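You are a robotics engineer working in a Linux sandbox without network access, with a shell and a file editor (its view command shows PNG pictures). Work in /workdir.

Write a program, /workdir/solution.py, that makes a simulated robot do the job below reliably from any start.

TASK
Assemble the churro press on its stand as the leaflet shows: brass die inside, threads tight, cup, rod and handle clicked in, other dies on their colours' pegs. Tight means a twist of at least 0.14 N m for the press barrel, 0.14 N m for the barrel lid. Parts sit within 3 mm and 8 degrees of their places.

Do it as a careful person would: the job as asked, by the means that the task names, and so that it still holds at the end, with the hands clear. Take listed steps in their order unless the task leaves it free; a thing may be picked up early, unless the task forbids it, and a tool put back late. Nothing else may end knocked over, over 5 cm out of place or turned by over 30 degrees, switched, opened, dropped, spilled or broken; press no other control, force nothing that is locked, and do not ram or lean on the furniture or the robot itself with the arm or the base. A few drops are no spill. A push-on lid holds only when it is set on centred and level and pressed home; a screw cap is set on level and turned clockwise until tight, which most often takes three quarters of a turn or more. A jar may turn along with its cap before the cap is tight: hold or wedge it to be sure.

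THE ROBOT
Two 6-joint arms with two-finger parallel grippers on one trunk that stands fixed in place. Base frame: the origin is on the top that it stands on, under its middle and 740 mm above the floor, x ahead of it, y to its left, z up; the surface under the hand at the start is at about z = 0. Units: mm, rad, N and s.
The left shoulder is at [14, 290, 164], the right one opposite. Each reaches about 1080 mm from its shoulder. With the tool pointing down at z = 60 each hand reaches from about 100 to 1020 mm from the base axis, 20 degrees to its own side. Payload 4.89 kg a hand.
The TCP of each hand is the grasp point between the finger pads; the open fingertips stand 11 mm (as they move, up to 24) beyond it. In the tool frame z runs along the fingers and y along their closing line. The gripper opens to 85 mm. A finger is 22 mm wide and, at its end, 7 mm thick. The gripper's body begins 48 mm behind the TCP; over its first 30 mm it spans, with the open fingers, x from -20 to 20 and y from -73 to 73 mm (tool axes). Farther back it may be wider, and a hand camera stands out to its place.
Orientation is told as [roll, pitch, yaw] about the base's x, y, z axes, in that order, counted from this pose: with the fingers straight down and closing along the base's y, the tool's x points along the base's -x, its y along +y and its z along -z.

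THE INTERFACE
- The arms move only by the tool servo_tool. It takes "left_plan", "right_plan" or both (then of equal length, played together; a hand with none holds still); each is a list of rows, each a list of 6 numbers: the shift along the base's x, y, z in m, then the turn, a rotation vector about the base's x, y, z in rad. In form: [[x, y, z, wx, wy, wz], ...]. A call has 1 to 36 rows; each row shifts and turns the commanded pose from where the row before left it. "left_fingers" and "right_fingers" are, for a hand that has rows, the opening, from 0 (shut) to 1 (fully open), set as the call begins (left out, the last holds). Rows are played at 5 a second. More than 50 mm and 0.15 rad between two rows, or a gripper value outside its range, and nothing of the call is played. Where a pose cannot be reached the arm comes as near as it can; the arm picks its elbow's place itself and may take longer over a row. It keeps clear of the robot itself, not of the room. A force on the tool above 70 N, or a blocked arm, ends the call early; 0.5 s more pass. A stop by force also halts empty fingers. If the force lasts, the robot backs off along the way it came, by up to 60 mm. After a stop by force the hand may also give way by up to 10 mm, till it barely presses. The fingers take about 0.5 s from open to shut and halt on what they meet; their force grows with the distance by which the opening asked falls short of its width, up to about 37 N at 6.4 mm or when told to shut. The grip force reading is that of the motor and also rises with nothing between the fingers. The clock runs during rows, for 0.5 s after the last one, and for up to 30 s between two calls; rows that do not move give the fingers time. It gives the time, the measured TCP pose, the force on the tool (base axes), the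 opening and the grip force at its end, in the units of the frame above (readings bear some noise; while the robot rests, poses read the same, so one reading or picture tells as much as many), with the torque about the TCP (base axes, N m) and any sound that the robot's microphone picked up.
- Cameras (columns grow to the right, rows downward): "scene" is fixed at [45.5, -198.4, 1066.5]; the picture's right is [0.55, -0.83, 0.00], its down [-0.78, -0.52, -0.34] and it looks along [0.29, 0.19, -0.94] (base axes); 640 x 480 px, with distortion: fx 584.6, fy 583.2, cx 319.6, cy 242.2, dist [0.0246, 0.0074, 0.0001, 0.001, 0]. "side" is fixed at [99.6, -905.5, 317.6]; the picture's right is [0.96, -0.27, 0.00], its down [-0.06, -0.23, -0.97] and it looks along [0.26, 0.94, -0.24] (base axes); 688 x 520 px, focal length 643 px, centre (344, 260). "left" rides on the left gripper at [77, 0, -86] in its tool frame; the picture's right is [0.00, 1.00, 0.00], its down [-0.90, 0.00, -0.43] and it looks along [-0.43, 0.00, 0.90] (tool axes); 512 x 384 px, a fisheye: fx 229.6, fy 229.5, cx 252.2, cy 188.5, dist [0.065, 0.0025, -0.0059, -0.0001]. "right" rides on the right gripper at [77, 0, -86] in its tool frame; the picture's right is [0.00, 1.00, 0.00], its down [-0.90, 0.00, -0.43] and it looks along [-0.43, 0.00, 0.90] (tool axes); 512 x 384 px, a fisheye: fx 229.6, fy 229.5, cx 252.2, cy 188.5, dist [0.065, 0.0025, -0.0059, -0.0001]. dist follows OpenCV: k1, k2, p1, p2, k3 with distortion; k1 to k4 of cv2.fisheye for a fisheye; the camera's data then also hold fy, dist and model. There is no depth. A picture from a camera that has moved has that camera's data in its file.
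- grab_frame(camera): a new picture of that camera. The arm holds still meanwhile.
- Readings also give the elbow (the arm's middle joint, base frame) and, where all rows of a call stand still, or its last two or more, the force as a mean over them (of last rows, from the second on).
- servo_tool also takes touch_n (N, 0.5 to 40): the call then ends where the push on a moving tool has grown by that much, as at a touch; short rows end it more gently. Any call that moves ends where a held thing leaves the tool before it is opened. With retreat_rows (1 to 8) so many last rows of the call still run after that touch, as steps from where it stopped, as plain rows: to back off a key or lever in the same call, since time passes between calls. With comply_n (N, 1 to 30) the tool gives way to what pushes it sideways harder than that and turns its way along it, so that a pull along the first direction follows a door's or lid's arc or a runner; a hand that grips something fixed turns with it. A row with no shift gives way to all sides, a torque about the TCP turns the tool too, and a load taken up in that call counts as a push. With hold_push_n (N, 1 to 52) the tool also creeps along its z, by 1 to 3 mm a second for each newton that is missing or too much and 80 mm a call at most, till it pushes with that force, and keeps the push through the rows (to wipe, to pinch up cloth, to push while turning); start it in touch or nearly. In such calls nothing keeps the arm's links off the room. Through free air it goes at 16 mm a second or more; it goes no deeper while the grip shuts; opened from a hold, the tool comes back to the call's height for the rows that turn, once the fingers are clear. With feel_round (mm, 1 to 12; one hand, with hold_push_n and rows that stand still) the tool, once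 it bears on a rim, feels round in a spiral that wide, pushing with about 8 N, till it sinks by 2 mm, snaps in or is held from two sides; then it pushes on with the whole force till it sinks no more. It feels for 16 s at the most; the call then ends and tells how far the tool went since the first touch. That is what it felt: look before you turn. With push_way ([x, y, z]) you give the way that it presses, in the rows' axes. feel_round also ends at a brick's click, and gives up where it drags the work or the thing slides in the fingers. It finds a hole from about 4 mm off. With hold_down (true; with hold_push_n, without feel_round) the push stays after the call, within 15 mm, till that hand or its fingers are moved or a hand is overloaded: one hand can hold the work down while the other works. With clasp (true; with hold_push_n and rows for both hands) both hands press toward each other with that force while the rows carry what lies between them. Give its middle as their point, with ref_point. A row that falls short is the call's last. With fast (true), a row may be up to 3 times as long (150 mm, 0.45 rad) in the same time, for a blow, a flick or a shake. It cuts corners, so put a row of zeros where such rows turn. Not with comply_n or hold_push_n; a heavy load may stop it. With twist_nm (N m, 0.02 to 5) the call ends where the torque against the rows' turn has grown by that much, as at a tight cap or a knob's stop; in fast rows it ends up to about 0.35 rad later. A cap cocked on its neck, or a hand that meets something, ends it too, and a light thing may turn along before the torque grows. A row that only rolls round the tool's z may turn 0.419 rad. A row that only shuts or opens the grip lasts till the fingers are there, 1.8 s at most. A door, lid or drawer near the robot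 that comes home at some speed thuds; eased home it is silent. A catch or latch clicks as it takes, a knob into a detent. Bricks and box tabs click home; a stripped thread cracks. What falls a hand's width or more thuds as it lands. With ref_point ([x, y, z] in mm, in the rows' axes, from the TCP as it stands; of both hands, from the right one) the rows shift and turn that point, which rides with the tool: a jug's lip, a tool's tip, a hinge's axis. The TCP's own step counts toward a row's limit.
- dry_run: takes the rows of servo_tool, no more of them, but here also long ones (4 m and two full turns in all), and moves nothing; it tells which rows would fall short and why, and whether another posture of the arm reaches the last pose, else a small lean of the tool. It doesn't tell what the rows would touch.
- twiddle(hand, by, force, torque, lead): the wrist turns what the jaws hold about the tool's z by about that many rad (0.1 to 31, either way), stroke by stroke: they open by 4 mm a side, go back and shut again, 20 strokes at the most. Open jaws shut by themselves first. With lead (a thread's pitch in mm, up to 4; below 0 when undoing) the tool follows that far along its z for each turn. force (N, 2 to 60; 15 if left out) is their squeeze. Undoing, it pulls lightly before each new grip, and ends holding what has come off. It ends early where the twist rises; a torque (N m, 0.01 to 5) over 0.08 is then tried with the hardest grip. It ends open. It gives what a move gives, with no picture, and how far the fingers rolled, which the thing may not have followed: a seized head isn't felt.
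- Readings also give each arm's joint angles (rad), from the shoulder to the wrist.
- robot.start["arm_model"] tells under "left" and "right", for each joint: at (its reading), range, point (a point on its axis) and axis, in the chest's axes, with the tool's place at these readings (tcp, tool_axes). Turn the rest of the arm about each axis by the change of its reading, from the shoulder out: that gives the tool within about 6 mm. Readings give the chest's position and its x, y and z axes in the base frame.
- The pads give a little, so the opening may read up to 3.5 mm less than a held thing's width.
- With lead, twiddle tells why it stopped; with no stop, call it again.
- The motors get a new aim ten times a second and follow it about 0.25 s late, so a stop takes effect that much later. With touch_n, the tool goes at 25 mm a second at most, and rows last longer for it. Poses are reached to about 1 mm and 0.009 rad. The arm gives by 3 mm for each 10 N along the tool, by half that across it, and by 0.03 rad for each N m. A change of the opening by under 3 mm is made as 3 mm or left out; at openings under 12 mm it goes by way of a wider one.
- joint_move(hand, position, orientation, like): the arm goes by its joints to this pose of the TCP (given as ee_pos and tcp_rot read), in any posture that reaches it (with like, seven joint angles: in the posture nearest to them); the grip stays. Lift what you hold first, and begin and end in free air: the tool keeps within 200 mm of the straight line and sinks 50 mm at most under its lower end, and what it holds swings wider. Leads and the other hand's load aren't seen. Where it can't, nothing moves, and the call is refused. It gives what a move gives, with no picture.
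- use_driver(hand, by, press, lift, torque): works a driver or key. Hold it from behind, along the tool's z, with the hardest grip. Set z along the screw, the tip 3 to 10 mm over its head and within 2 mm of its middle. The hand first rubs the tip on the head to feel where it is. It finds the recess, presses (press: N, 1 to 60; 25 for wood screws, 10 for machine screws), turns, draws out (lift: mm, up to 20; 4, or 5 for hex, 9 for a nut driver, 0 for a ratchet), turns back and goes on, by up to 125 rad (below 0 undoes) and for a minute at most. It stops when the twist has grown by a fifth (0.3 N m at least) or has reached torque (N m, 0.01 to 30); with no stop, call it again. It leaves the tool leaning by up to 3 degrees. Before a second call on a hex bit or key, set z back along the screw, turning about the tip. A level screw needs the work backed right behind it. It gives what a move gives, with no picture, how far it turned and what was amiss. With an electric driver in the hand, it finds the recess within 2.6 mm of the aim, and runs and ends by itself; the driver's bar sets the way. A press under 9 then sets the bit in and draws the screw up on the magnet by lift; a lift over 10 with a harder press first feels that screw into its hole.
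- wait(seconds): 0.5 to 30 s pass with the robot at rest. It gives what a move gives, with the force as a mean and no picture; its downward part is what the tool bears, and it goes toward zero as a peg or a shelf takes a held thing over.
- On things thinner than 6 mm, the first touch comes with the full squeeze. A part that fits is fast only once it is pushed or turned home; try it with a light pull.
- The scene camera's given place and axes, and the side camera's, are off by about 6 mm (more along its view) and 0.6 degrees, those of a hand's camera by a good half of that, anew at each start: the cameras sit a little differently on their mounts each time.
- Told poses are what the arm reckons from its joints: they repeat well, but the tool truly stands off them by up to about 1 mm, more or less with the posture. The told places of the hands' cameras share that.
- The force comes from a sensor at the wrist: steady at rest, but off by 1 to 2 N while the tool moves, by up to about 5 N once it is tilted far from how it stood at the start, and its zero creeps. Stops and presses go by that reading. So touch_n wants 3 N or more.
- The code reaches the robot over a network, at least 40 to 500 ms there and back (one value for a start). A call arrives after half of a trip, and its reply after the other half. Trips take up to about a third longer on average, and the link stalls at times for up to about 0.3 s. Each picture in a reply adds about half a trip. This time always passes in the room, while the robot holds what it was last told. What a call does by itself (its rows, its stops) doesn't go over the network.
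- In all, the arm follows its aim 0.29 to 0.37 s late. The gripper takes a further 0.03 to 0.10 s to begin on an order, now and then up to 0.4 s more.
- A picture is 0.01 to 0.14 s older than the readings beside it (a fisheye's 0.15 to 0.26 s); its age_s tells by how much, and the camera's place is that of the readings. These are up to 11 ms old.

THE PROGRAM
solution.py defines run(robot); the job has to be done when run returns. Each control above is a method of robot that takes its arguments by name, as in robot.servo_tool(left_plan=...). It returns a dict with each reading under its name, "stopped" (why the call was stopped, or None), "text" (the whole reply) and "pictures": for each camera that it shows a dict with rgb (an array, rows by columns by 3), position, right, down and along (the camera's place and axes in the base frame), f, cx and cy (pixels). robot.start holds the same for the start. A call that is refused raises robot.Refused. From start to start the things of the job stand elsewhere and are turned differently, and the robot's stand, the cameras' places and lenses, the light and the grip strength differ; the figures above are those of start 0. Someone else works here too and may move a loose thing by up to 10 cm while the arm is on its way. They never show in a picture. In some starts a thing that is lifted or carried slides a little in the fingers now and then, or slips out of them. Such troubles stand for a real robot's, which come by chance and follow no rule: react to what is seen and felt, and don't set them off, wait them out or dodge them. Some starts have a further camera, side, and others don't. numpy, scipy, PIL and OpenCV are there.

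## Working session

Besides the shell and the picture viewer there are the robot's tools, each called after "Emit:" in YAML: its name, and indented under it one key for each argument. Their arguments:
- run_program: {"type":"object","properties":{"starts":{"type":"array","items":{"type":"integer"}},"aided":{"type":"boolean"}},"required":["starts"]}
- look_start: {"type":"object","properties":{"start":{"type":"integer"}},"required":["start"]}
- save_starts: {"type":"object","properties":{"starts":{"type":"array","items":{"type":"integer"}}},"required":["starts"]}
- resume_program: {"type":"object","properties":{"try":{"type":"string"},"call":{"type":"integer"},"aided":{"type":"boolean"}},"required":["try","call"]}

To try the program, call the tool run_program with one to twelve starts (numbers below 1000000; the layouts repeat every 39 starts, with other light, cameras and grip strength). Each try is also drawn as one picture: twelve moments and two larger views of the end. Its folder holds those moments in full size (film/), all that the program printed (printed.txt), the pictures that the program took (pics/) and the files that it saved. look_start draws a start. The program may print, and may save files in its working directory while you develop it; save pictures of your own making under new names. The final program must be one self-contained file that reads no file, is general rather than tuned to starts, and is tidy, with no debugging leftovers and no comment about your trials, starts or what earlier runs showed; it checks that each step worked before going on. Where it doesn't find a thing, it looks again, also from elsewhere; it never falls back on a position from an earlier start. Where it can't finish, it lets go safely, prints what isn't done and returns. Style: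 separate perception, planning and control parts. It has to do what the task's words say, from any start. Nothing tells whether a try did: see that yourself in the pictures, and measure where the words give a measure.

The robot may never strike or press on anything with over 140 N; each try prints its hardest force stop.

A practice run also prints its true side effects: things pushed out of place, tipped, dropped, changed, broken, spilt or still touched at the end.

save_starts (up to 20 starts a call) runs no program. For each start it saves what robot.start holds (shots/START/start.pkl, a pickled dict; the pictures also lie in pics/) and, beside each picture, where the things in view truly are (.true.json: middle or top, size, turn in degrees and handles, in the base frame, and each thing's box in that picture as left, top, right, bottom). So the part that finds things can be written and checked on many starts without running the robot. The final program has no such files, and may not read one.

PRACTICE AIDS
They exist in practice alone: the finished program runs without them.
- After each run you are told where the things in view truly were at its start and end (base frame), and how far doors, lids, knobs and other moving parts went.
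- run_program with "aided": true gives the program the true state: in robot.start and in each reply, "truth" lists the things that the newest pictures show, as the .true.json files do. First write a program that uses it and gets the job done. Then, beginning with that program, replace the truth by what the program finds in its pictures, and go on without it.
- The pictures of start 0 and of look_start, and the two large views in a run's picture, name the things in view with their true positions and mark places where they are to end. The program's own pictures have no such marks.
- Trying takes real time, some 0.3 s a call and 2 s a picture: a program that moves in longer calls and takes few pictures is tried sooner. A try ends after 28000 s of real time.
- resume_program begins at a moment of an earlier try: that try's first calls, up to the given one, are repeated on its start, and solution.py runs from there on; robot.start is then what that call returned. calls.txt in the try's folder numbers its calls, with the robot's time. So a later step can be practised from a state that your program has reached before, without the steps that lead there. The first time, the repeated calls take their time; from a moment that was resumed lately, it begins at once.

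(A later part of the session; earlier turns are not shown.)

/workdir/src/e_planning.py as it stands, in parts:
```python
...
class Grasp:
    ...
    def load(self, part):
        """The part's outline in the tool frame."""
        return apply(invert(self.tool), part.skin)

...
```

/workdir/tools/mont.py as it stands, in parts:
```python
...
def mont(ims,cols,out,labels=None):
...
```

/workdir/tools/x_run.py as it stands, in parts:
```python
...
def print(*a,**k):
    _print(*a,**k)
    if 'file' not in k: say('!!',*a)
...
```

View /workdir/runs/041_start33/film.png

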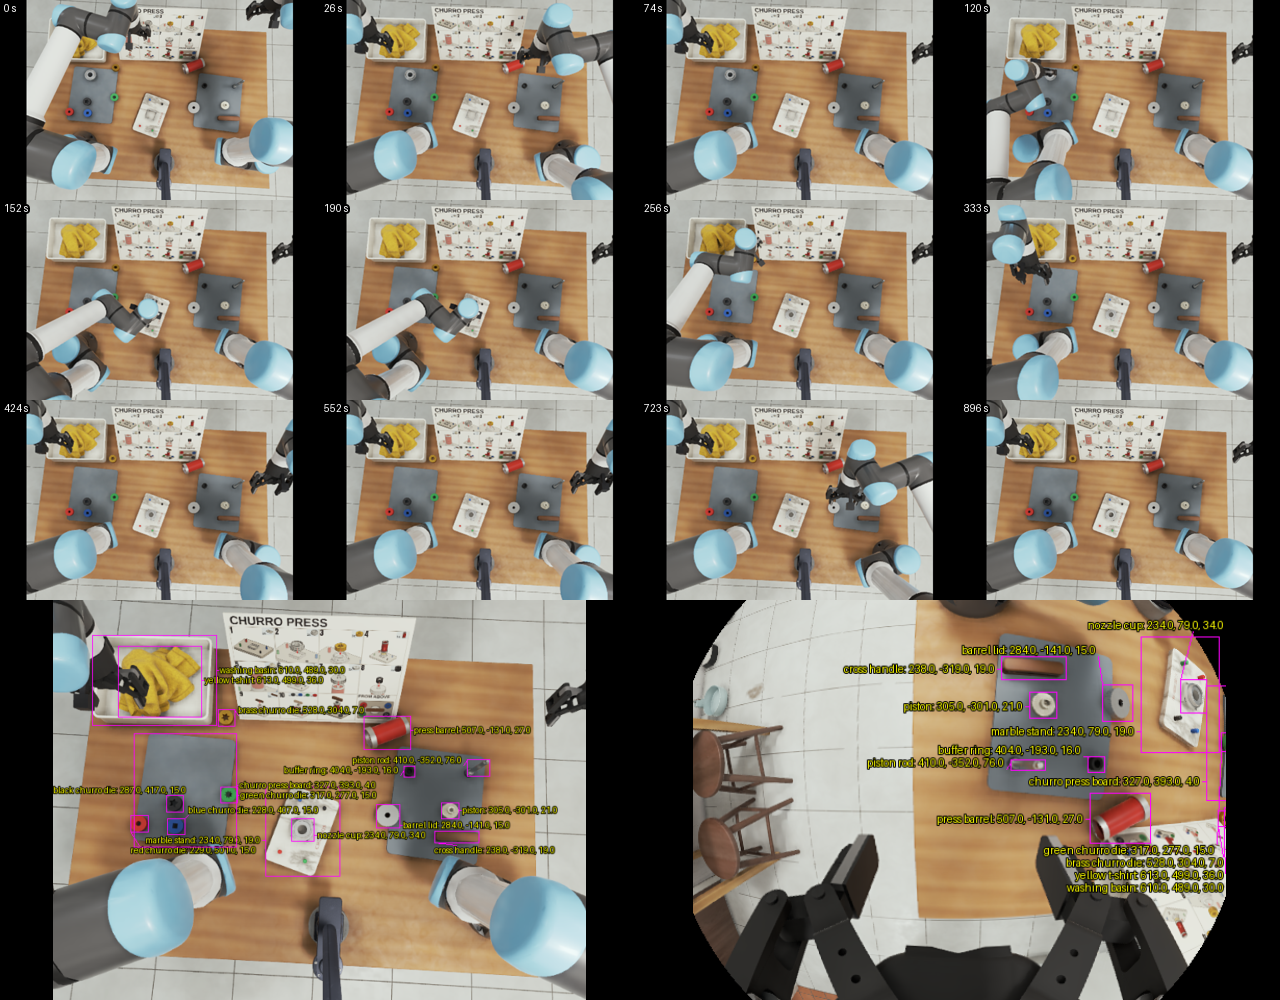

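View /workdir/runs/041_start31/film.png

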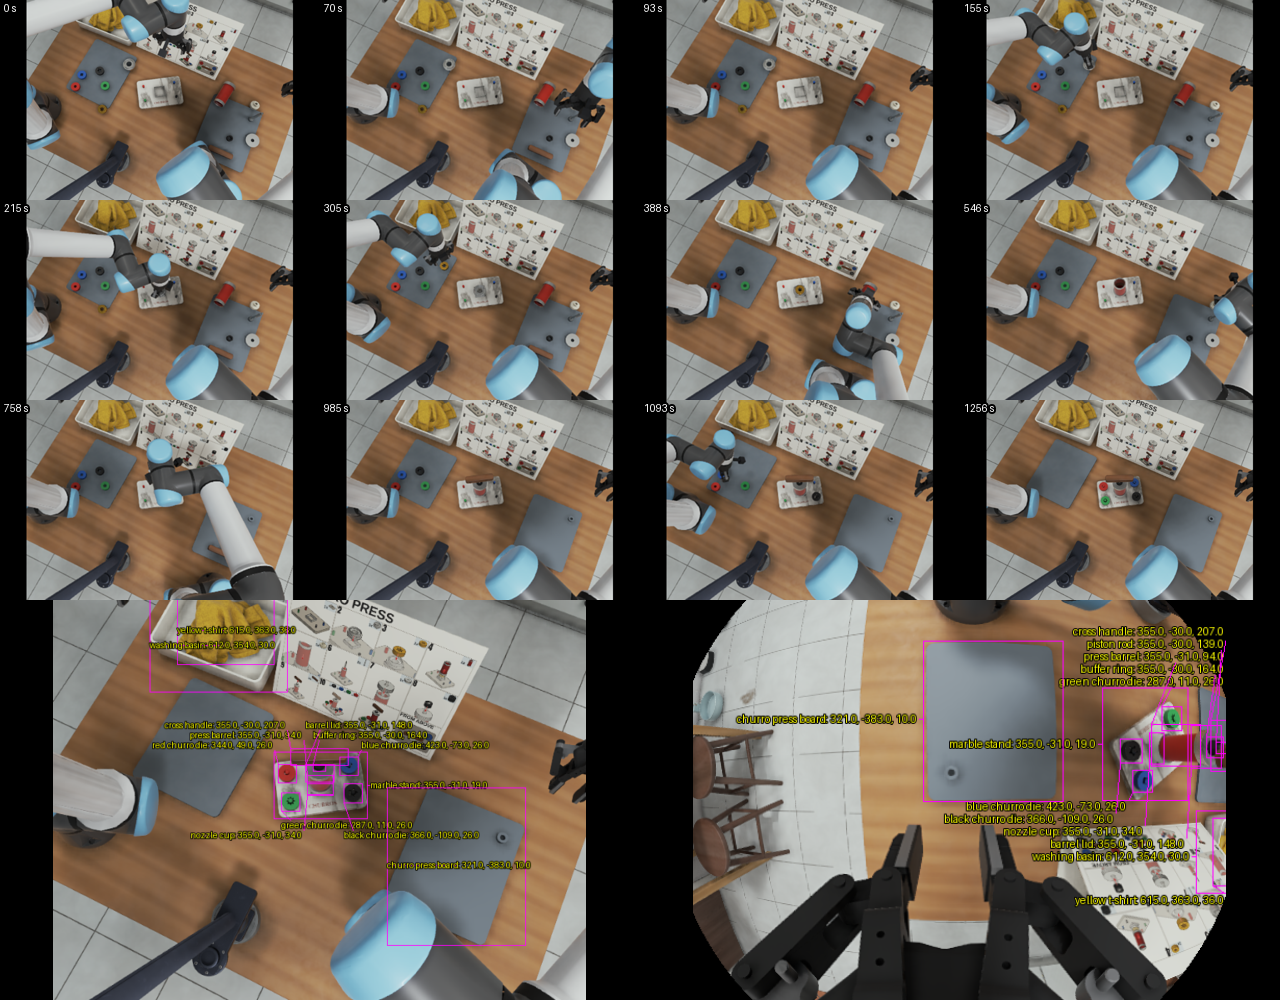

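```bash
cd /workdir; ls runs/041_start33/pics | grep png | tr '\n' ' '; echo; sed -n 75,175p runs/041_start33/calls.txt | tr '\n' ';'; echo; cat tools/lib.py tools/x_dev.py tools/x_run.py tools/tr.sh tools/mont.py tools/fake.py
```

```text
000_left.png 000_right.png 000_scene.png 000_side.png 009_left.png 013_left.png 016_left.png 020_left.png 024_right.png 028_right.png 031_right.png 035_right.png 040_right.png 043_right.png 047_right.png 050_right.png 057_left.png 060_left.png 064_left.png 067_left.png 071_left.png 075_left.png 079_left.png 088_left.png 094_left.png 113_left.png 137_left.png 142_left.png 147_left.png 159_left.png 165_left.png 168_left.png 172_left.png 177_left.png 180_left.png 183_left.png 186_left.png 191_right.png 194_right.png 197_right.png 200_right.png 207_left.png 212_left.png 216_left.png 219_left.png 222_left.png 226_left.png 230_right.png 233_right.png 236_right.png 239_right.png 246_left.png 250_left.png 255_left.png 258_left.png 261_left.png 264_left.png 268_right.png 271_right.png 275_right.png 278_right.png 285_left.png 289_left.png 294_left.png 297_left.png 300_left.png 303_left.png 307_right.png 310_right.png 313_right.png 316_right.png 323_left.png 327_left.png 331_left.png 335_left.png 338_left.png 341_left.png 345_right.png 348_right.png 351_right.png 354_right.png 361_left.png 365_left.png 369_left.png 372_left.png 376_left.png 379_left.png 383_right.png 386_right.png 389_right.png 392_right.png 399_left.png 403_left.png 407_left.png 410_left.png 413_left.png 417_left.png 421_right.png 424_right.png 427_right.png 430_right.png 437_left.png 441_left.png 445_left.png 448_left.png 451_left.png 454_left.png 458_right.png 461_right.png 465_right.png 468_right.png 474_left.png 478_left.png 483_left.png 486_left.png 489_left.png 492_left.png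 496_right.png 499_right.png 502_right.png 505_right.png 512_left.png 516_left.png 520_left.png 523_left.png 526_left.png 529_left.png 533_right.png 536_right.png 540_right.png 543_right.png 549_left.png 553_left.png 
75 139.9 s servo_tool;76 143.9 s servo_tool;77 145.6 s servo_tool;78 145.7 s grab_frame;79 148.2 s servo_tool;80 149.4 s servo_tool;81 150.7 s servo_tool;82 152.4 s servo_tool;83 155.2 s servo_tool;84 158.1 s servo_tool;85 159.5 s servo_tool;86 160.9 s servo_tool;87 162.6 s servo_tool;88 163.8 s servo_tool;89 165.5 s servo_tool;90 167.3 s servo_tool;91 169.1 s servo_tool;92 169.3 s dry_run;93 170.7 s servo_tool;94 170.9 s grab_frame;95 172.4 s servo_tool;96 173.7 s servo_tool;97 174.9 s servo_tool;98 177.1 s servo_tool;99 178.6 s servo_tool;100 180.0 s servo_tool;101 181.4 s servo_tool;102 182.8 s servo_tool;103 184.2 s servo_tool;104 185.7 s servo_tool;105 187.1 s servo_tool;106 188.6 s servo_tool;107 190.0 s servo_tool;108 191.4 s servo_tool;109 192.8 s servo_tool;110 195.3 s servo_tool;111 197.2 s servo_tool;112 197.4 s dry_run;113 200.2 s servo_tool;114 201.8 s servo_tool;115 202.0 s grab_frame;116 202.4 s dry_run;117 203.6 s servo_tool;118 208.8 s servo_tool;119 210.4 s servo_tool;120 210.6 s grab_frame;121 214.2 s servo_tool;122 214.4 s dry_run;123 216.4 s servo_tool;124 216.6 s grab_frame;125 218.1 s servo_tool;126 219.3 s servo_tool;127 220.6 s servo_tool;128 223.6 s servo_tool;129 225.4 s servo_tool;130 227.2 s servo_tool;131 228.8 s servo_tool;132 230.7 s servo_tool;133 230.9 s dry_run;134 232.7 s servo_tool;135 232.8 s grab_frame;136 233.2 s dry_run;137 234.4 s servo_tool;138 240.2 s servo_tool;139 241.9 s servo_tool;140 242.0 s grab_frame;141 242.5 s dry_run;142 244.1 s servo_tool;143 244.3 s grab_frame;144 244.7 s dry_run;145 245.9 s servo_tool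;146 252.2 s servo_tool;147 252.3 s grab_frame;148 256.3 s dry_run;149 259.1 s servo_tool;150 259.2 s dry_run;151 259.4 s grab_frame;152 259.6 s dry_run;153 263.3 s servo_tool;154 263.4 s grab_frame;155 263.7 s dry_run;156 266.3 s servo_tool;157 266.5 s grab_frame;158 266.7 s dry_run;159 269.4 s servo_tool;160 269.6 s grab_frame;161 269.9 s dry_run;162 271.9 s servo_tool;163 272.1 s dry_run;164 272.2 s grab_frame;165 272.6 s dry_run;166 276.2 s servo_tool;167 276.3 s grab_frame;168 276.6 s dry_run;169 279.3 s servo_tool;170 279.4 s grab_frame;171 279.7 s dry_run;172 282.3 s servo_tool;173 282.5 s grab_frame;174 297.7 s dry_run;175 299.9 s servo_tool;
import sys,glob,pickle,os
sys.path.insert(0,'/workdir/tools')
for _f in sorted(glob.glob('/workdir/src/*.py')):
    exec(compile(open(_f).read(),_f,'exec'))
from mont import mont
np.set_printoptions(precision=2,suppress=True,linewidth=200)
def overlay(view,items,zoom=3,pad=12,obstacles=()):
    P=[visible_edges(view,s,f,obstacles,spacing=3)[1] for s,f in items]
    allp=np.vstack(P)
    if not len(allp): return np.zeros((50,50,3),np.uint8)
    lo=np.maximum(allp.min(0)-pad,0).astype(int); hi=(allp.max(0)+pad).astype(int)
    im=view.rgb[lo[1]:hi[1],lo[0]:hi[0],::-1].astype(np.uint8)
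    if zoom>20: zoom=zoom/max(im.shape[:2])
    im=cv2.resize(im,None,fx=zoom,fy=zoom,interpolation=cv2.INTER_CUBIC)
    for k,p in enumerate(P):
        for q in p:
            c=((q-lo+.5)*zoom-.5)*16
            cv2.circle(im,(int(c[0]),int(c[1])),14,[(255,0,255),(0,255,0),(255,255,0)][k%3],-1,cv2.LINE_AA,4)
    return im
def exact_score(views,shape,frame,obst=()):
    tot=0;n=0
    for v in views:
        pts,px,nr=visible_edges(v,shape,frame,obst,spacing=1.5)
        if not len(px): continue
        a=nr[:,::-1]*[1,-1]
        g=sum(v.sample(px+0.6*nr+k*a)-v.sample(px-0.6*nr+k*a) for k in(-1,0,1))/3
        s=np.linalg.norm(g,axis=1); tot+=np.sqrt(s).sum(); n+=len(s)
    return tot/max(n,1)
def fit_dims(views,make,dims,frame,free,spread=(1,1,1,.02,.02,1e-4),rounds=3,span=2.0,obst=()):
    for it in range(rounds):
        f0=frame
        f=Fit(views,make(**dims),lambda x: f0@pose(x[:3],turn(x[3:])),spread,[4,2,1.5] if it==0 else [1.5,1.5],obst); frame=f.pose
        for k in free:
            c=dims[k]+np.linspace(-1,1,17)*span/(it+1)
            s=[exact_score(views,make(**{**dims,k:v}),frame,obst) for v in c]
            dims[k]=round(float(c[int(np.argmax(ndimage.gaussian_filter1d(s,1,mode='nearest')))]),2)
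    print(dims,frame[:3,3],'support',round(f.support,2))
    return make(**dims),frame
exec(open('/workdir/tools/x_dev.py').read())
def shots(run):
    S=[]; f=open(f'/workdir/runs/{run}/shots.pkl','rb')
    while True:
        try: p=pickle.load(f)
        except Exception: break
        S+=p if isinstance(p,list) else [p]
    for p in S: p['rgb']=cv2.imdecode(p['rgb'],1)
    return S
def view_of(p,mount=None): return View(p,p.get('mount',np.eye(4)) if mount is None else mount,p['tool'],p['w'])
def scene_of(p,run):
    f=sorted(glob.glob(f'/workdir/runs/{run}/state_*.pkl'))[0]
    sc=load_state(pickle.load(open(f,'rb')),Scene())
    sc.stand=p['stand']; sc.loose={BY[k]:v for k,v in p['loose'].items()}; sc.mounted={BY[k]:v for k,v in p['mounted'].items()}; sc.tumbled=set()
    return sc
def crop(v,pt,mm,size=300):
    c=v.project(np.array([pt]))[0]; r=mm*v.focal[0]/norm(v.eye-pt)
    M=np.array([[size/2/r,0,size/2-c[0]*size/2/r],[0,size/2/r,size/2-c[1]*size/2/r]])
    return cv2.warpAffine(v.rgb[...,::-1].astype(np.uint8),M,(size,size),flags=cv2.INTER_CUBIC),M
def dots(im,M,px,col=(255,0,255)):
    for q in px@M[:,:2].T+M[:,2]: cv2.circle(im,(int(q[0]*16),int(q[1]*16)),12,col,-1,cv2.LINE_AA,4)
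    return im

# ---- development helpers (never part of the final program)
import pickle, time
np.set_printoptions(precision=2,suppress=True,linewidth=200)
TRUE_NAMES={'nozzle cup':CUP,'brass churro die':BRASS_DIE,'press barrel':BARREL,'piston':PISTON,'piston rod':ROD,'barrel lid':LID,'buffer ring':RING,'cross handle':HANDLE}
TRUE_NAMES.update({f'{p.colour} churro die':p for p in SPARE_DIES})
def true_key(t): return t['name']+(str(int(t['size'][2])) if 'board' in t['name'] else '')
def true_pose(t):
    c=np.array(t['centre'],float); yaw=np.radians(t['yaw'])
    R=turn(Z*yaw)
    if t['tilt']>45: R=R@turn(Y*np.radians(t['tilt']))
    return pose(c,R)@pose([0,0,-t['size'][2]/2])
def true_scene(T,scene=None):
    scene=scene or Scene(); scene.boards=[]; scene.fixtures=[(MAST,pose())]; scene.clutter=[]
    for k,t in T.items():
        if 'size' not in t: continue
        P=true_pose(t)
        if k in TRUE_NAMES: scene.loose[TRUE_NAMES[k]]=P
        elif 'board' in k: scene.boards.append(P)
        elif 'stand' in k: scene.stand=P
        elif 'leaflet' in k:
            F=P@spin(np.pi/2)@pose([-96.5,0,0]); scene.fixtures+=[(LEAFLET,F),(LEAFLET_FACE,F@LEAFLET_SLOPE)]
        elif 'basin' in k: scene.clutter.append((Shape(Prism((145,110),10,0,115)),P))
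    return scene
def short(part): return part.name.split()[0 if 'die' in part.name else -1]
def err(part,F,t):
    c=apply(F,part.shape.middle); tilt=np.degrees(np.arccos(np.clip(F[2,2],-1,1)))
    s=f"{norm((c-t['centre'])[:2]):.1f}/{c[2]-t['centre'][2]:.1f}/t{tilt-t['tilt']:.0f}"
    return s
BY={p.name:p for p in PARTS}
def load_state(S,sc,job=None):
    sc.stand,sc.boards=S['stand'],S['boards']; sc.fixtures=[(MAST,pose())]+([(LEAFLET,S['leaflet']),(LEAFLET_FACE,S['leaflet']@LEAFLET_SLOPE)] if S['leaflet'] is not None else [])
    A=[Area.__new__(Area) for _ in range(2)]
    for a,v in zip(A,S['areas']): a.__dict__.update(v)
    sc.holders=[(HOLDER,f) for f in S.get('holders',[])]
    sc.clutter,sc.beyond=[(A[0],pose())],A[1]
    sc.loose={BY[k]:v for k,v in S['loose'].items()}; sc.mounted={BY[k]:v for k,v in S['mounted'].items()}; sc.tumbled={BY[k] for k in S['tumbled']}
    if job:
        job.done={BY[k] for k in S['done']}; job.link.clicks=sum(p.joint=='snap' for p in job.done); T.update(S['T']); NCALL[0]=S['call']
        for a,m,aim in zip(job.arms,S['mounts'],S['aims']): a.mount=m; a.aim=aim
    return sc

# ---- tracing (development only)
import sys, os, traceback
T={}; SHOTS=[]; LOG=open('trace.txt','w',buffering=1); CALLS=open('rows.txt','w',buffering=1); J={}; NAME={p:k for k,p in TRUE_NAMES.items()}; NCALL=[0]
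def say(*a):
    print(f"{NCALL[0]:4d} {J['job'].link.readings['clock']:6.0f}" if 'job' in J else '',*a,file=LOG)
_print=print
def print(*a,**k):
    _print(*a,**k)
    if 'file' not in k: say('!!',*a)
def take_truth(L):
    for t in L or ():
        k=true_key(t); held=[a.held for a in J['job'].arms] if 'job' in J else []
        if k in T and 'size' in t and norm(np.subtract(t['centre'],T[k]['centre']))>4 and J.get('part') is not TRUE_NAMES.get(k,0): say('MOVED',k,T[k]['centre'],t['centre'])
        T[k]=t
_call=Link.call
def call(self,control,**a):
    NCALL[0]+=1
    r=_call(self,control,**a); take_truth(r.get('truth'))
    if control=='servo_tool':
        s='left' if 'left_plan' in a else 'right'; R=self.readings
        _print(NCALL[0],R['clock'],s[0],len(a[s+'_plan']),{k:v for k,v in a.items() if 'plan' not in k} or '',R[s+'_ee_pos'],R[s+'_tcp_rot'],'F',R[s+'_contact_force'],'T',R[s+'_wrist_torque'],'w',R[s+'_grip_width'],(r['stopped'] or '')[:90],r.get('heard') or '',r['text'][-160:].replace('\n',' ') if 'feel_round' in a else '',file=CALLS)
        if r.get('heard'): say('   heard',r['heard'])
    elif control=='dry_run' and 'fall short' in r['text']: say('   dry:',r['text'][:200].replace('\n',' '))
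    return r
Link.call=call
def photograph(self):
    r=self.link.call('grab_frame',camera=self.side); p=dict(r['pictures'][self.side]); sc=J['job'].scene
    p.update(tool=self.tool,w=self.opening,side=self.side,tag=sys._getframe(1).f_code.co_name,part=getattr(J.get('part'),'name',None),truth=dict(T),mount=self.mount,call=NCALL[0],
             held=self.held and self.held.name,grasp=self.held and self.grasp.tool,stand=sc.stand,mounted={k.name:v for k,v in sc.mounted.items()},loose={k.name:v for k,v in sc.loose.items()})
    p['rgb']=cv2.imencode('.png',p['rgb'],[cv2.IMWRITE_PNG_COMPRESSION,1])[1]
    with open('shots.pkl','ab') as f: pickle.dump(p,f)
    return View(r['pictures'][self.side],self.mount,self.tool,self.opening)
Arm.photograph=photograph
def after(owner,name,fn):
    g=owner if isinstance(owner,dict) else None
    f=g[name] if g else getattr(owner,name)
    def w(*a,**k):
        t=time.process_time(); r=f(*a,**k)
        try: s=fn(r,*a,**k)
        except Exception as e: s='trace error '+repr(e)
        if s is not None: say(name,s,f'[{time.process_time()-t:.0f}s]' if time.process_time()-t>3 else '')
        return r
    if g: g[name]=w
    else: setattr(owner,name,w)
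def terr(part,F):
    if NAME[part] not in T: return ''
    t=T[NAME[part]]; d=apply(F,part.shape.middle)-t['centre']
    s=f"d{np.round(d,1)} tilt {np.degrees(np.arccos(np.clip(F[2,2],-1,1))):.1f}/{t['tilt']}"
    if part.order: s+=f" yaw {np.degrees(wrap(bearing(F[:3,0])-np.radians(t['yaw']),2*np.pi/part.order)):.1f}"
    return s
def serr(F):
    if 'marble stand' not in T: return ''
    t=T['marble stand']; return f"d{np.round(F[:2,3]-t['centre'][:2],1)} yaw {np.degrees(wrap(bearing(F[:3,0])-np.radians(t['yaw']))):.1f}"
def seat_off(part):
    if NAME[part] not in T: return ''
    t=T[NAME[part]]; return f"true off {np.round(np.subtract(t['centre'],apply(true_pose(T['marble stand']),part.seat+part.shape.middle)),1)} tilt {t['tilt']}"
def st(a): return f"{a.side} F{np.round(a.force,1)} tw {a.twist:.2f} w {a.opening:.1f}"+(f" foot {a.load[2,3]:.1f}" if a.held else '')
G=globals()
after(Watcher,'survey',lambda r,w: serr(w.scene.stand)+f' boards {len(w.scene.boards)} fix {len(w.scene.fixtures)} | '+' | '.join(f"{short(p)} {w.scene.ratings[p]:.2f} {err(p,w.scene.loose[p],T[NAME[p]]) if NAME[p] in T else ''}" if p in w.scene.loose else short(p)+' NONE' for p in PARTS))
after(Watcher,'search',lambda r,w,shift=0: ' | '.join(f"{short(p)} {w.scene.ratings[p]:.2f} {err(p,w.scene.loose[p],T[NAME[p]]) if NAME[p] in T else ''}" for p in w.scene.loose))
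after(Watcher,'missed',lambda r,*a: [p.name for p in r] or None)
after(Watcher,'locate',lambda r,w,p: f"{p.name} {w.scene.ratings[p]:.2f} at {np.round(w.scene.loose[p][:3,3])} {terr(p,w.scene.loose[p])}")
after(Watcher,'confirm',lambda r,w,a,p: f"{r} {a.side} {terr(p,w.scene.loose[p])}")
after(G,'plan_fetch',lambda r,sc,arms,p: f"seat {r[0].is_seat} n {len(r[1])}"+(f" {r[1][0][0].side} w {r[1][0][1].width} lean {np.degrees(lean(sc.loose[p]@r[1][0][1].tool)):.0f}/{np.degrees(lean(r[0].frame@r[1][0][1].tool)):.0f} tcp {np.round(r[1][0][1].tool[:3,3],1)}" if r[1] else ''))
after(G,'find_held',lambda r,v,p,e: f"plan {terr(p,e)}"+(f" SLID {np.round(apply(invert(v.tool),apply(r,p.shape.middle))-apply(invert(v.tool),apply(e,p.shape.middle)),1)} rot {np.degrees(difference(r,e)[1]):.1f} fit {terr(p,r)}" if r is not e else ''))
after(Watcher,'check_foot',lambda r,w,a,v: terr(CUP,a.load))
after(G,'can_carry',lambda r,sc,a,*b: None if r else a.side+' False')
after(Watcher,'check_press',lambda r,w,a,v: serr(w.scene.stand))
after(Watcher,'is_seated',lambda r,w,v,p: f"{r} {seat_off(p)}")
after(Watcher,'doubt',lambda r,w,p,f: p.name)
after(Watcher,'inspect',lambda r,w,p,f: None if r else 'False '+(f'{w.scene.ratings[p]:.2f} '+terr(p,w.scene.loose[p]) if p in w.scene.loose else ''))
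after(Arm,'hop',lambda r,a,spot: f"{np.round(spot[:2,3],1)} {st(a)}")
after(Arm,'nestle',lambda r,a,b: f"{np.round(a.tool[:2,3],1)} {st(a)}")
after(Assembler,'hover',lambda r,j,a,g: f"{r is not None} lean {np.degrees(lean(a.tool)):.0f} {seat_off(a.held)}")
after(Assembler,'grip',lambda r,j,a,t,w,o: st(a)+f" off {np.round(a.tool[:3,3]-t[:3,3],1)}")
after(Assembler,'put_down',lambda r,*a: 'done')
after(Assembler,'screw',lambda r,j,p: seat_off(p))
after(Assembler,'press',lambda r,j,p: f'{r} {p.name} '+seat_off(p))
after(Arm,'touch',lambda r,a,*b,**k: f"{r} {st(a)}" if r or a.held else None)
after(Arm,'push_home',lambda r,a,*b,**k: f"{a.link.clicks} {st(a)}")
after(Arm,'twist_about',lambda r,a,p,ang,*b,**k: f"{r} {ang:.2f} roll {a.roll:.2f} z {a.tool[2,3]:.1f} {st(a)}")
after(Arm,'tighten',lambda r,a,*b,**k: f"{r} roll {a.roll:.2f} {st(a)}")
after(Arm,'travel',lambda r,a,goal,*b,**k: None if r else f"no route {a.side} {np.round(a.aim[:3,3])} -> {np.round(goal[:3,3])}")
_init=Assembler.__init__
def init(self,robot): _init(self,robot); J['job']=self; take_truth(robot.start.get('truth'))
Assembler.__init__=init
def dump_state(job):
    sc=job.scene; n=lambda d:{k.name:v for k,v in d.items()}
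    pickle.dump(dict(call=NCALL[0],holders=[f for _,f in sc.holders],stand=sc.stand,boards=sc.boards,leaflet=sc.fixtures[1][1] if len(sc.fixtures)>1 else None,areas=[vars(sc.clutter[0][0]),vars(sc.beyond)],loose=n(sc.loose),mounted=n(sc.mounted),tumbled=[p.name for p in sc.tumbled],done=[p.name for p in job.done],mounts=[a.mount for a in job.arms],aims=[a.aim for a in job.arms],T=T),open(f"state_{short(J['part'])}.pkl",'wb'))
_mount=Assembler.mount
def mount(self,part):
    if part in self.done and RESUME: return True
    J['part']=part; dump_state(self); say('=====',part.name,f'cpu {time.process_time():.0f}'); r=_mount(self,part)
    if part.name==os.environ.get('STOP',STOP): raise Trouble('stop for today')
    return r
Assembler.mount=mount
STOP=RESUME=None
_survey=Watcher.survey
def survey(self):
    if not RESUME: return _survey(self)
    load_state(pickle.load(open(RESUME,'rb')),self.scene,J['job'])
Watcher.survey=survey

_routes=Router.routes
def routes(self):
    t=time.process_time()
    for legs in _routes(self):
        if time.process_time()-t>0.5 or self.care<1: say('   route',sys._getframe(1).f_code.co_name,'care',self.care,f'{time.process_time()-t:.1f}s',[np.round(l[-1][:3,3]).astype(int).tolist() for l in legs])
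        yield legs
Router.routes=routes
after(Assembler,'note_losses',lambda r,j: None)
_locate=Watcher.locate
def locate(self,part):
    try: return _locate(self,part)
    finally:
        t=T.get(NAME[part])
        if t and part in self.scene.tumbled: say('   truly',t['centre'],'yaw',t['yaw'],'tilt',t['tilt'])
Watcher.locate=locate
_linit=Link.__init__
def linit(self,robot):
    _linit(self,robot)
    if RESUME: self.readings['pictures']={s:dict(position=[0,0,0],right=X,down=Y,along=Z) for s in('left','right')}
Link.__init__=linit
after(G,'fingers_free',lambda r,sc,a,o: None if r else f'False {a.side} {a.opening:.0f}->{o:.0f}')
#!/bin/bash
# compact trace
grep -v -E "confirm True|plan_fetch seat True n [1-9]|find_held plan [^S]*$|heard|twist_about False -[345]|is_seated True|grip (left|right)" /workdir/runs/$1/trace.txt | cut -c1-${2:-170}
import pickle,cv2,numpy as np,sys
def mont(ims,cols,out,labels=None):
    h=max(i.shape[0] for i in ims); w=max(i.shape[1] for i in ims)
    rows=(len(ims)+cols-1)//cols
    M=np.zeros((rows*h,cols*w,3),np.uint8)
    for k,i in enumerate(ims):
        y,x=k//cols*h,k%cols*w
        M[y:y+i.shape[0],x:x+i.shape[1]]=i
        if labels: cv2.putText(M,str(labels[k]),(x+3,y+15),0,0.5,(255,0,255),1,cv2.LINE_AA)
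    cv2.imwrite(out,M,[cv2.IMWRITE_JPEG_QUALITY,92])
exec(open('/workdir/tools/lib.py').read())
class FakeLink:
    def __init__(s,start=0):
        s.readings=dict(pickle.load(open(f'/workdir/shots/{start}/start.pkl','rb'))); s.sounds=[]
class FJ: pass
def fake(run,part,start=None):
    start=int(run.split('start')[1])%39 if start is None else start
    j=FJ(); j.link=FakeLink(start if start<29 else 0); j.arms=[Arm(j.link,'left'),Arm(j.link,'right')]; j.arms[0].other,j.arms[1].other=j.arms[::-1]
    S=pickle.load(open(f'/workdir/runs/{run}/state_{part}.pkl','rb'))
    sc=load_state(S,Scene())
    for a,m,aim in zip(j.arms,S['mounts'],S['aims']): a.mount=m; a.aim=aim
    j.scene=sc; j.T=S['T']
    return j
def names(bodies): return ['table']+[{id(STAND):'stand',id(BOARD):'board',id(MAST):'mast',id(LEAFLET):'leaflet',id(LEAFLET_FACE):'face',**{id(p.shape):p.name for p in PARTS}}.get(id(s),type(s).__name__) for s,f in bodies]
def report(arm,tool,opening,bodies,load=np.zeros((0,3))):
    P=Posture(arm.base,tool[None]); g=gaps(*P.spheres(opening,load),bodies)[0]
    return f"{np.round(tool[:3,3])} z{np.round(tool[:3,2],2)} roll {P.roll[0]:.2f} ease {P.ease[0]:.2f} "+' '.join(f'{n}:{x:.1f}' for n,x in zip(names(bodies),g) if x<29)
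```

```bash
cd /workdir; python3 - <<'E'
import sys; sys.path.insert(0,'tools')
from mont import mont; import cv2
n=['137_left','142_left','147_left','159_left','165_left','168_left','207_left','212_left']
mont([cv2.imread(f'runs/041_start33/pics/{k}.png') for k in n],4,'view/a.jpg',n)
E
cat runs/041_start33/pics/207_left.json | head -c 1200; echo; ls shots/0 shots/0/pics; python3 - <<'E'
import json,glob
for s in range(0,29):
    for f in sorted(glob.glob(f'/workdir/shots/{s}/**/*.true.json',recursive=True)):
        L=json.load(open(f)); L=L if isinstance(L,list) else L.get('things',L)
        for t in L:
            if 'basin' in t['name'] or 'leaflet' in t['name']:
                if s<2: print(s,f.split('/')[-1],t)
E
```

```text
{"position": [540.8, 315.5, 194.4], "right": [0.7123, -0.7018, -0.0022], "down": [-0.6879, -0.6988, 0.196], "along": [-0.1391, -0.1381, -0.9806], "f": 229.6, "cx": 252.2, "cy": 188.5, "fy": 229.5, "dist": [0.065, 0.0025, -0.0059, -0.0001], "model": "fisheye", "age_s": 0.236}
shots/0:
pics
start.pkl

shots/0/pics:
000_left.json
000_left.png
000_left.true.json
000_right.json
000_right.png
000_right.true.json
000_scene.json
000_scene.png
000_scene.true.json
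000_side.json
000_side.png
000_side.true.json
0 000_left.true.json {'name': 'churro press leaflet', 'centre': [620.0, 20.0, 133.0], 'size': [420.0, 193.0, 265.0], 'yaw': -90.0, 'tilt': 0, 'foot_top_z': [0.0, 265.0], 'box': [-16, 132, 413, 363]}
0 000_right.true.json {'name': 'churro press leaflet', 'centre': [620.0, 20.0, 133.0], 'size': [420.0, 193.0, 265.0], 'yaw': -90.0, 'tilt': 0, 'foot_top_z': [0.0, 265.0], 'box': [311, 108, 530, 327]}
0 000_scene.true.json {'name': 'churro press leaflet', 'centre': [620.0, 20.0, 133.0], 'size': [420.0, 193.0, 265.0], 'yaw': -90.0, 'tilt': 0, 'foot_top_z': [0.0, 265.0], 'box': [274, 18, 532, 239]}
0 000_side.true.json {'name': 'churro press leaflet', 'centre': [620.0, 20.0, 133.0], 'size': [420.0, 193.0, 265.0], 'yaw': -90.0, 'tilt': 0, 'foot_top_z': [0.0, 265.0], 'box': [395, 132, 628, 346]}
1 000_left.true.json {'name': 'churro press leaflet', 'centre': [657.0, -7.0, 133.0], 'size': [420.0, 193.0, 265.0], 'yaw': -89.0, 'tilt': 0, 'foot_top_z': [0.0, 265.0], 'box': [28, 138, 367, 329]}
1 000_right.true.json {'name': 'churro press leaflet', 'centre': [657.0, -7.0, 133.0], 'size': [420.0, 193.0, 265.0], 'yaw': -89.0, 'tilt': 0, 'foot_top_z': [0.0, 265.0], 'box': [364, 173, 532, 342]}
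1 000_scene.true.json {'name': 'churro press leaflet', 'centre': [657.0, -7.0, 133.0], 'size': [420.0, 193.0, 265.0], 'yaw': -89.0, 'tilt': 0, 'foot_top_z': [0.0, 265.0], 'box': [159, 20, 361, 195]}
1 000_side.true.json {'name': 'churro press leaflet', 'centre': [657.0, -7.0, 133.0], 'size': [420.0, 193.0, 265.0], 'yaw': -89.0, 'tilt': 0, 'foot_top_z': [0.0, 265.0], 'box': [18, 100, 239, 332]}
```

View /workdir/view/a.jpg

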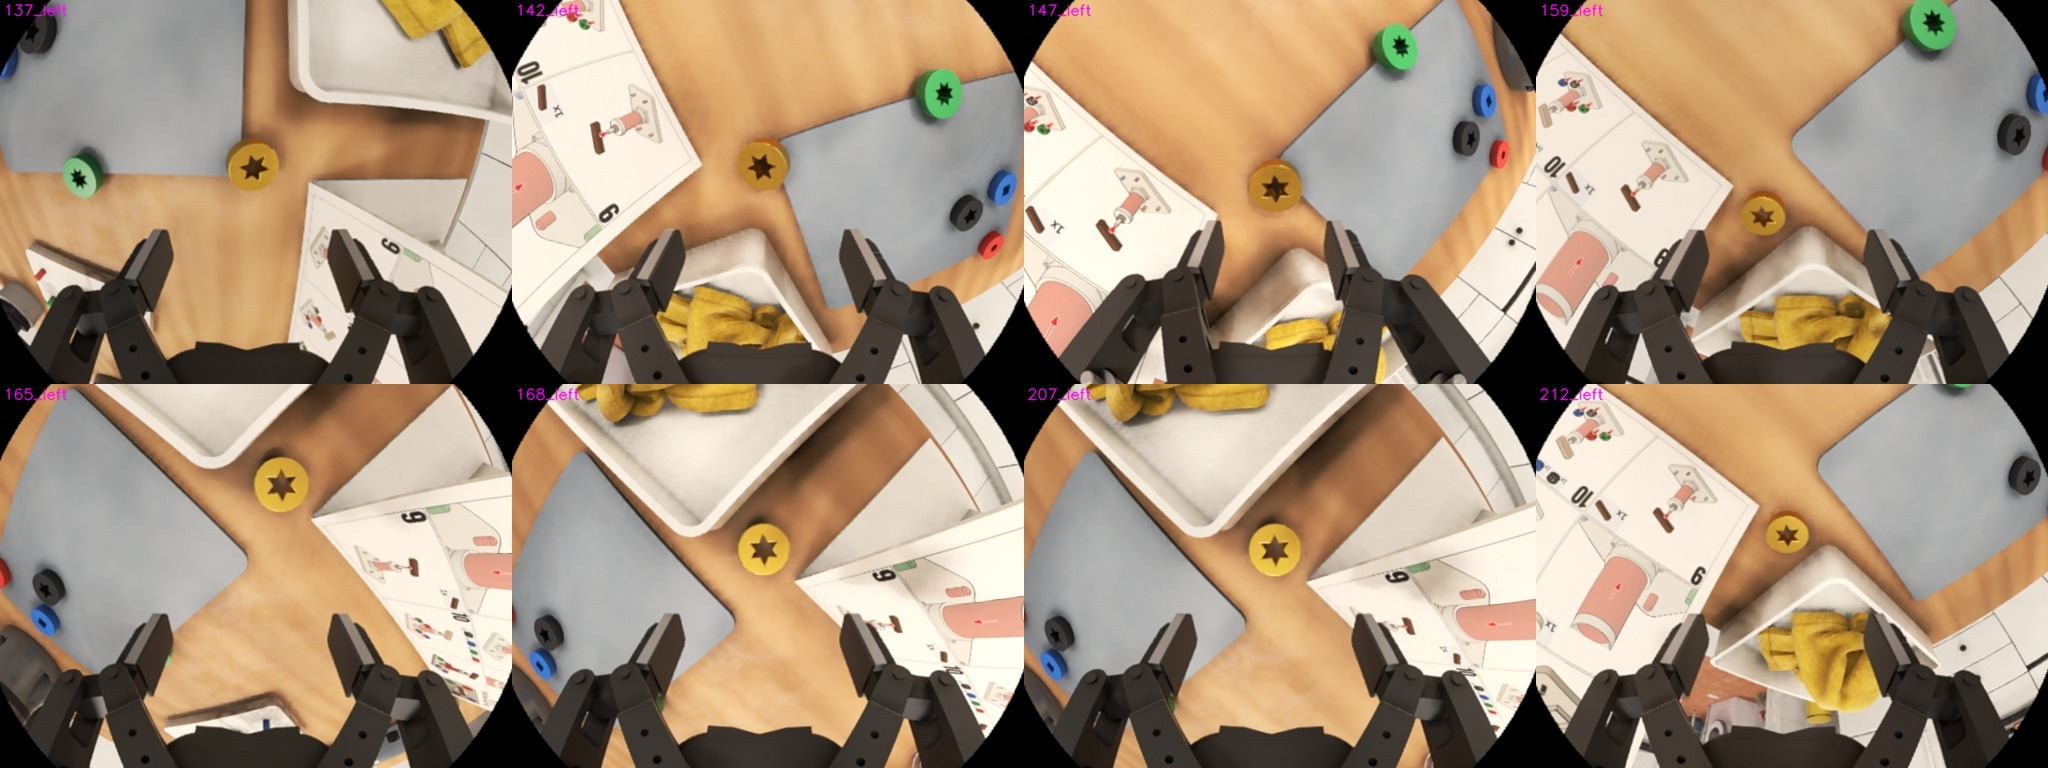

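```bash
cd /workdir; python3 - <<'E'
import json,glob
seen=set()
for s in range(0,29):
    for f in sorted(glob.glob(f'/workdir/shots/{s}/**/*.true.json',recursive=True)):
        L=json.load(open(f))
        for t in L:
            if ('basin' in t['name'] or 'shirt' in t['name']) and (s,t['name']) not in seen:
                seen.add((s,t['name'])); 
                if s<8: print(s,{k:v for k,v in t.items() if k in('name','centre','size','yaw','foot_top_z')})
E
grep -h -A3 -E "it has moved|did not close" runs/0{19,22,25,29,39}_*/trace.txt | grep -E "!!|locate" | cut -c1-150 | head -70; ls runs | tr '\n' ' '
```

```text
 327    536 !! barrel lid: the fingers did not close on it
 340    552 locate barrel lid 0.74 at [ 329. -271.    8.] d[-0.3 -0.7 -0.5] tilt 0.0/0 
 399    689 !! buffer ring: the fingers did not close on it
 406    699 locate buffer ring 0.61 at [ 433. -478.    8.] d[0.5 1.  0. ] tilt 0.0/0 
 566   1022 !! red die: the fingers did not close on it
 579   1048 locate red die 0.73 at [170. 285.   0.] d[-0.5  0.5  0. ] tilt 0.0/0 
  73    119 !! nozzle cup: it has moved
  88    138 locate nozzle cup 0.60 at [444. 339.   8.] d[-0.9  0.1  0. ] tilt 0.0/0 yaw 39.0 
 367    730 !! nozzle cup: it has moved
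  69    115 !! nozzle cup: it has moved
  84    136 locate nozzle cup 0.60 at [443. 408.   8.] d[0.4 0.1 0. ] tilt 0.0/0 yaw -7.0 
 473    797 !! cross handle: it has moved
 486    815 locate cross handle 0.60 at [ 231. -243.    8.] d[-0.6 -0.3  0. ] tilt 0.0/0 yaw 0.1 
 387    660 !! buffer ring: the fingers did not close on it
 400    678 locate buffer ring 0.60 at [ 403. -311.    8.] d[ 0.1 -0.1  0. ] tilt 0.0/0 
 309    562 !! barrel lid: it has moved
 322    581 locate barrel lid 0.81 at [ 256. -198.    0.] d[-0.1 -0.4 -0.5] tilt 0.0/0 
 355    645 !! piston rod: it has moved
 407    774 !! piston rod: it has moved
 438    831 !! cross handle: the fingers did not close on it
 451    851 locate cross handle 0.68 at [ 391. -304.    8.] d[ 0.3 -0.3  0. ] tilt 0.0/0 yaw -0.2 
 136    267 !! brass die: the fingers did not close on it
 151    290 locate brass die 0.65 at [401. 316.   8.] d[-0.1 -0.8  0. ] tilt 0.0/0 
 251    457 !! piston: the fingers did not close on it
 266    480 locate piston 0.73 at [ 568. -474.    0.] d[ 0.8 -0.3  0. ] tilt 0.0/0 
  69    163 !! nozzle cup: it has moved
  82    186 locate nozzle cup 0.62 at [381. 292.   8.] d[-0.6  0.5  0. ] tilt 0.0/0 yaw 3.0 
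  71    148 !! nozzle cup: it has moved
  86    172 locate nozzle cup 0.65 at [439. 285.   8.] d[ 0.  -0.1  0. ] tilt 0.0/0 yaw 34.2 [3s]
 175    335 !! brass die: it has moved
 188    355 locate brass die 0.55 at [476.  90.   0.] d[-0.2 -0.5  0. ] tilt 0.0/0 
 322    611 !! barrel lid: it has moved
 335    631 locate barrel lid 0.76 at [ 536. -366.    0.] d[ 0.7  0.2 -0.5] tilt 0.0/0 
 413    726 !! cross handle: it has moved
 426    745 locate cross handle 0.66 at [ 329. -271.    8.] d[ 0.5 -0.5  0. ] tilt 0.0/0 yaw 0.4 
 539    954 !! green die: the fingers did not close on it
 555    980 locate green die 0.65 at [391. 287.   8.] d[-0.8 -0.7  0. ] tilt 0.0/0 
 467    801 !! buffer ring: the fingers did not close on it
 480    819 locate buffer ring 0.67 at [ 303. -218.    8.] d[ 0.3 -0.3  0. ] tilt 0.0/0 
003_start0 004_start0 005_start2 006_start0 007_start0 008_start0 009_start0 010_start0 011_start0 012_start0 013_start0 014_start0 015_start0 016_start0 017_start1 017_start3 017_start4 017_start6 018_start0 018_start1 018_start4 019_start0 019_start1 019_start3 019_start4 020_start0 021_start4 022_start10 022_start16 022_start2 022_start25 022_start3 022_start5 022_start6 022_start7 022_start8 022_start9 023_start25 024_start11 024_start12 024_start13 024_start14 024_start15 024_start17 025_start11 025_start12 025_start13 025_start14 025_start15 025_start17 025_start18 025_start19 025_start20 025_start21 026_start22 026_start23 026_start24 026_start26 027_start27 027_start28 027_start5 027_start9 028_start10 028_start18 028_start25 029_start40 029_start44 029_start48 029_start49 029_start57 029_start61 029_start62 029_start63 029_start64 029_start65 029_start66 029_start67 030_start64 031_start64 031_start65 031_start66 032_start64 033_start65 034_start64 035_start65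 036_start65 037_start64 038_start65 039_start41 039_start42 039_start43 039_start45 039_start46 039_start47 039_start50 039_start51 039_start52 039_start53 039_start54 039_start55 040_start64 041_start29 041_start30 041_start31 041_start32 041_start33 041_start34 041_start35 041_start36 041_start37 041_start38 Traceback (most recent call last):
  File "<stdin>", line 7, in <module>
TypeError: string indices must be integers, not 'str'
```

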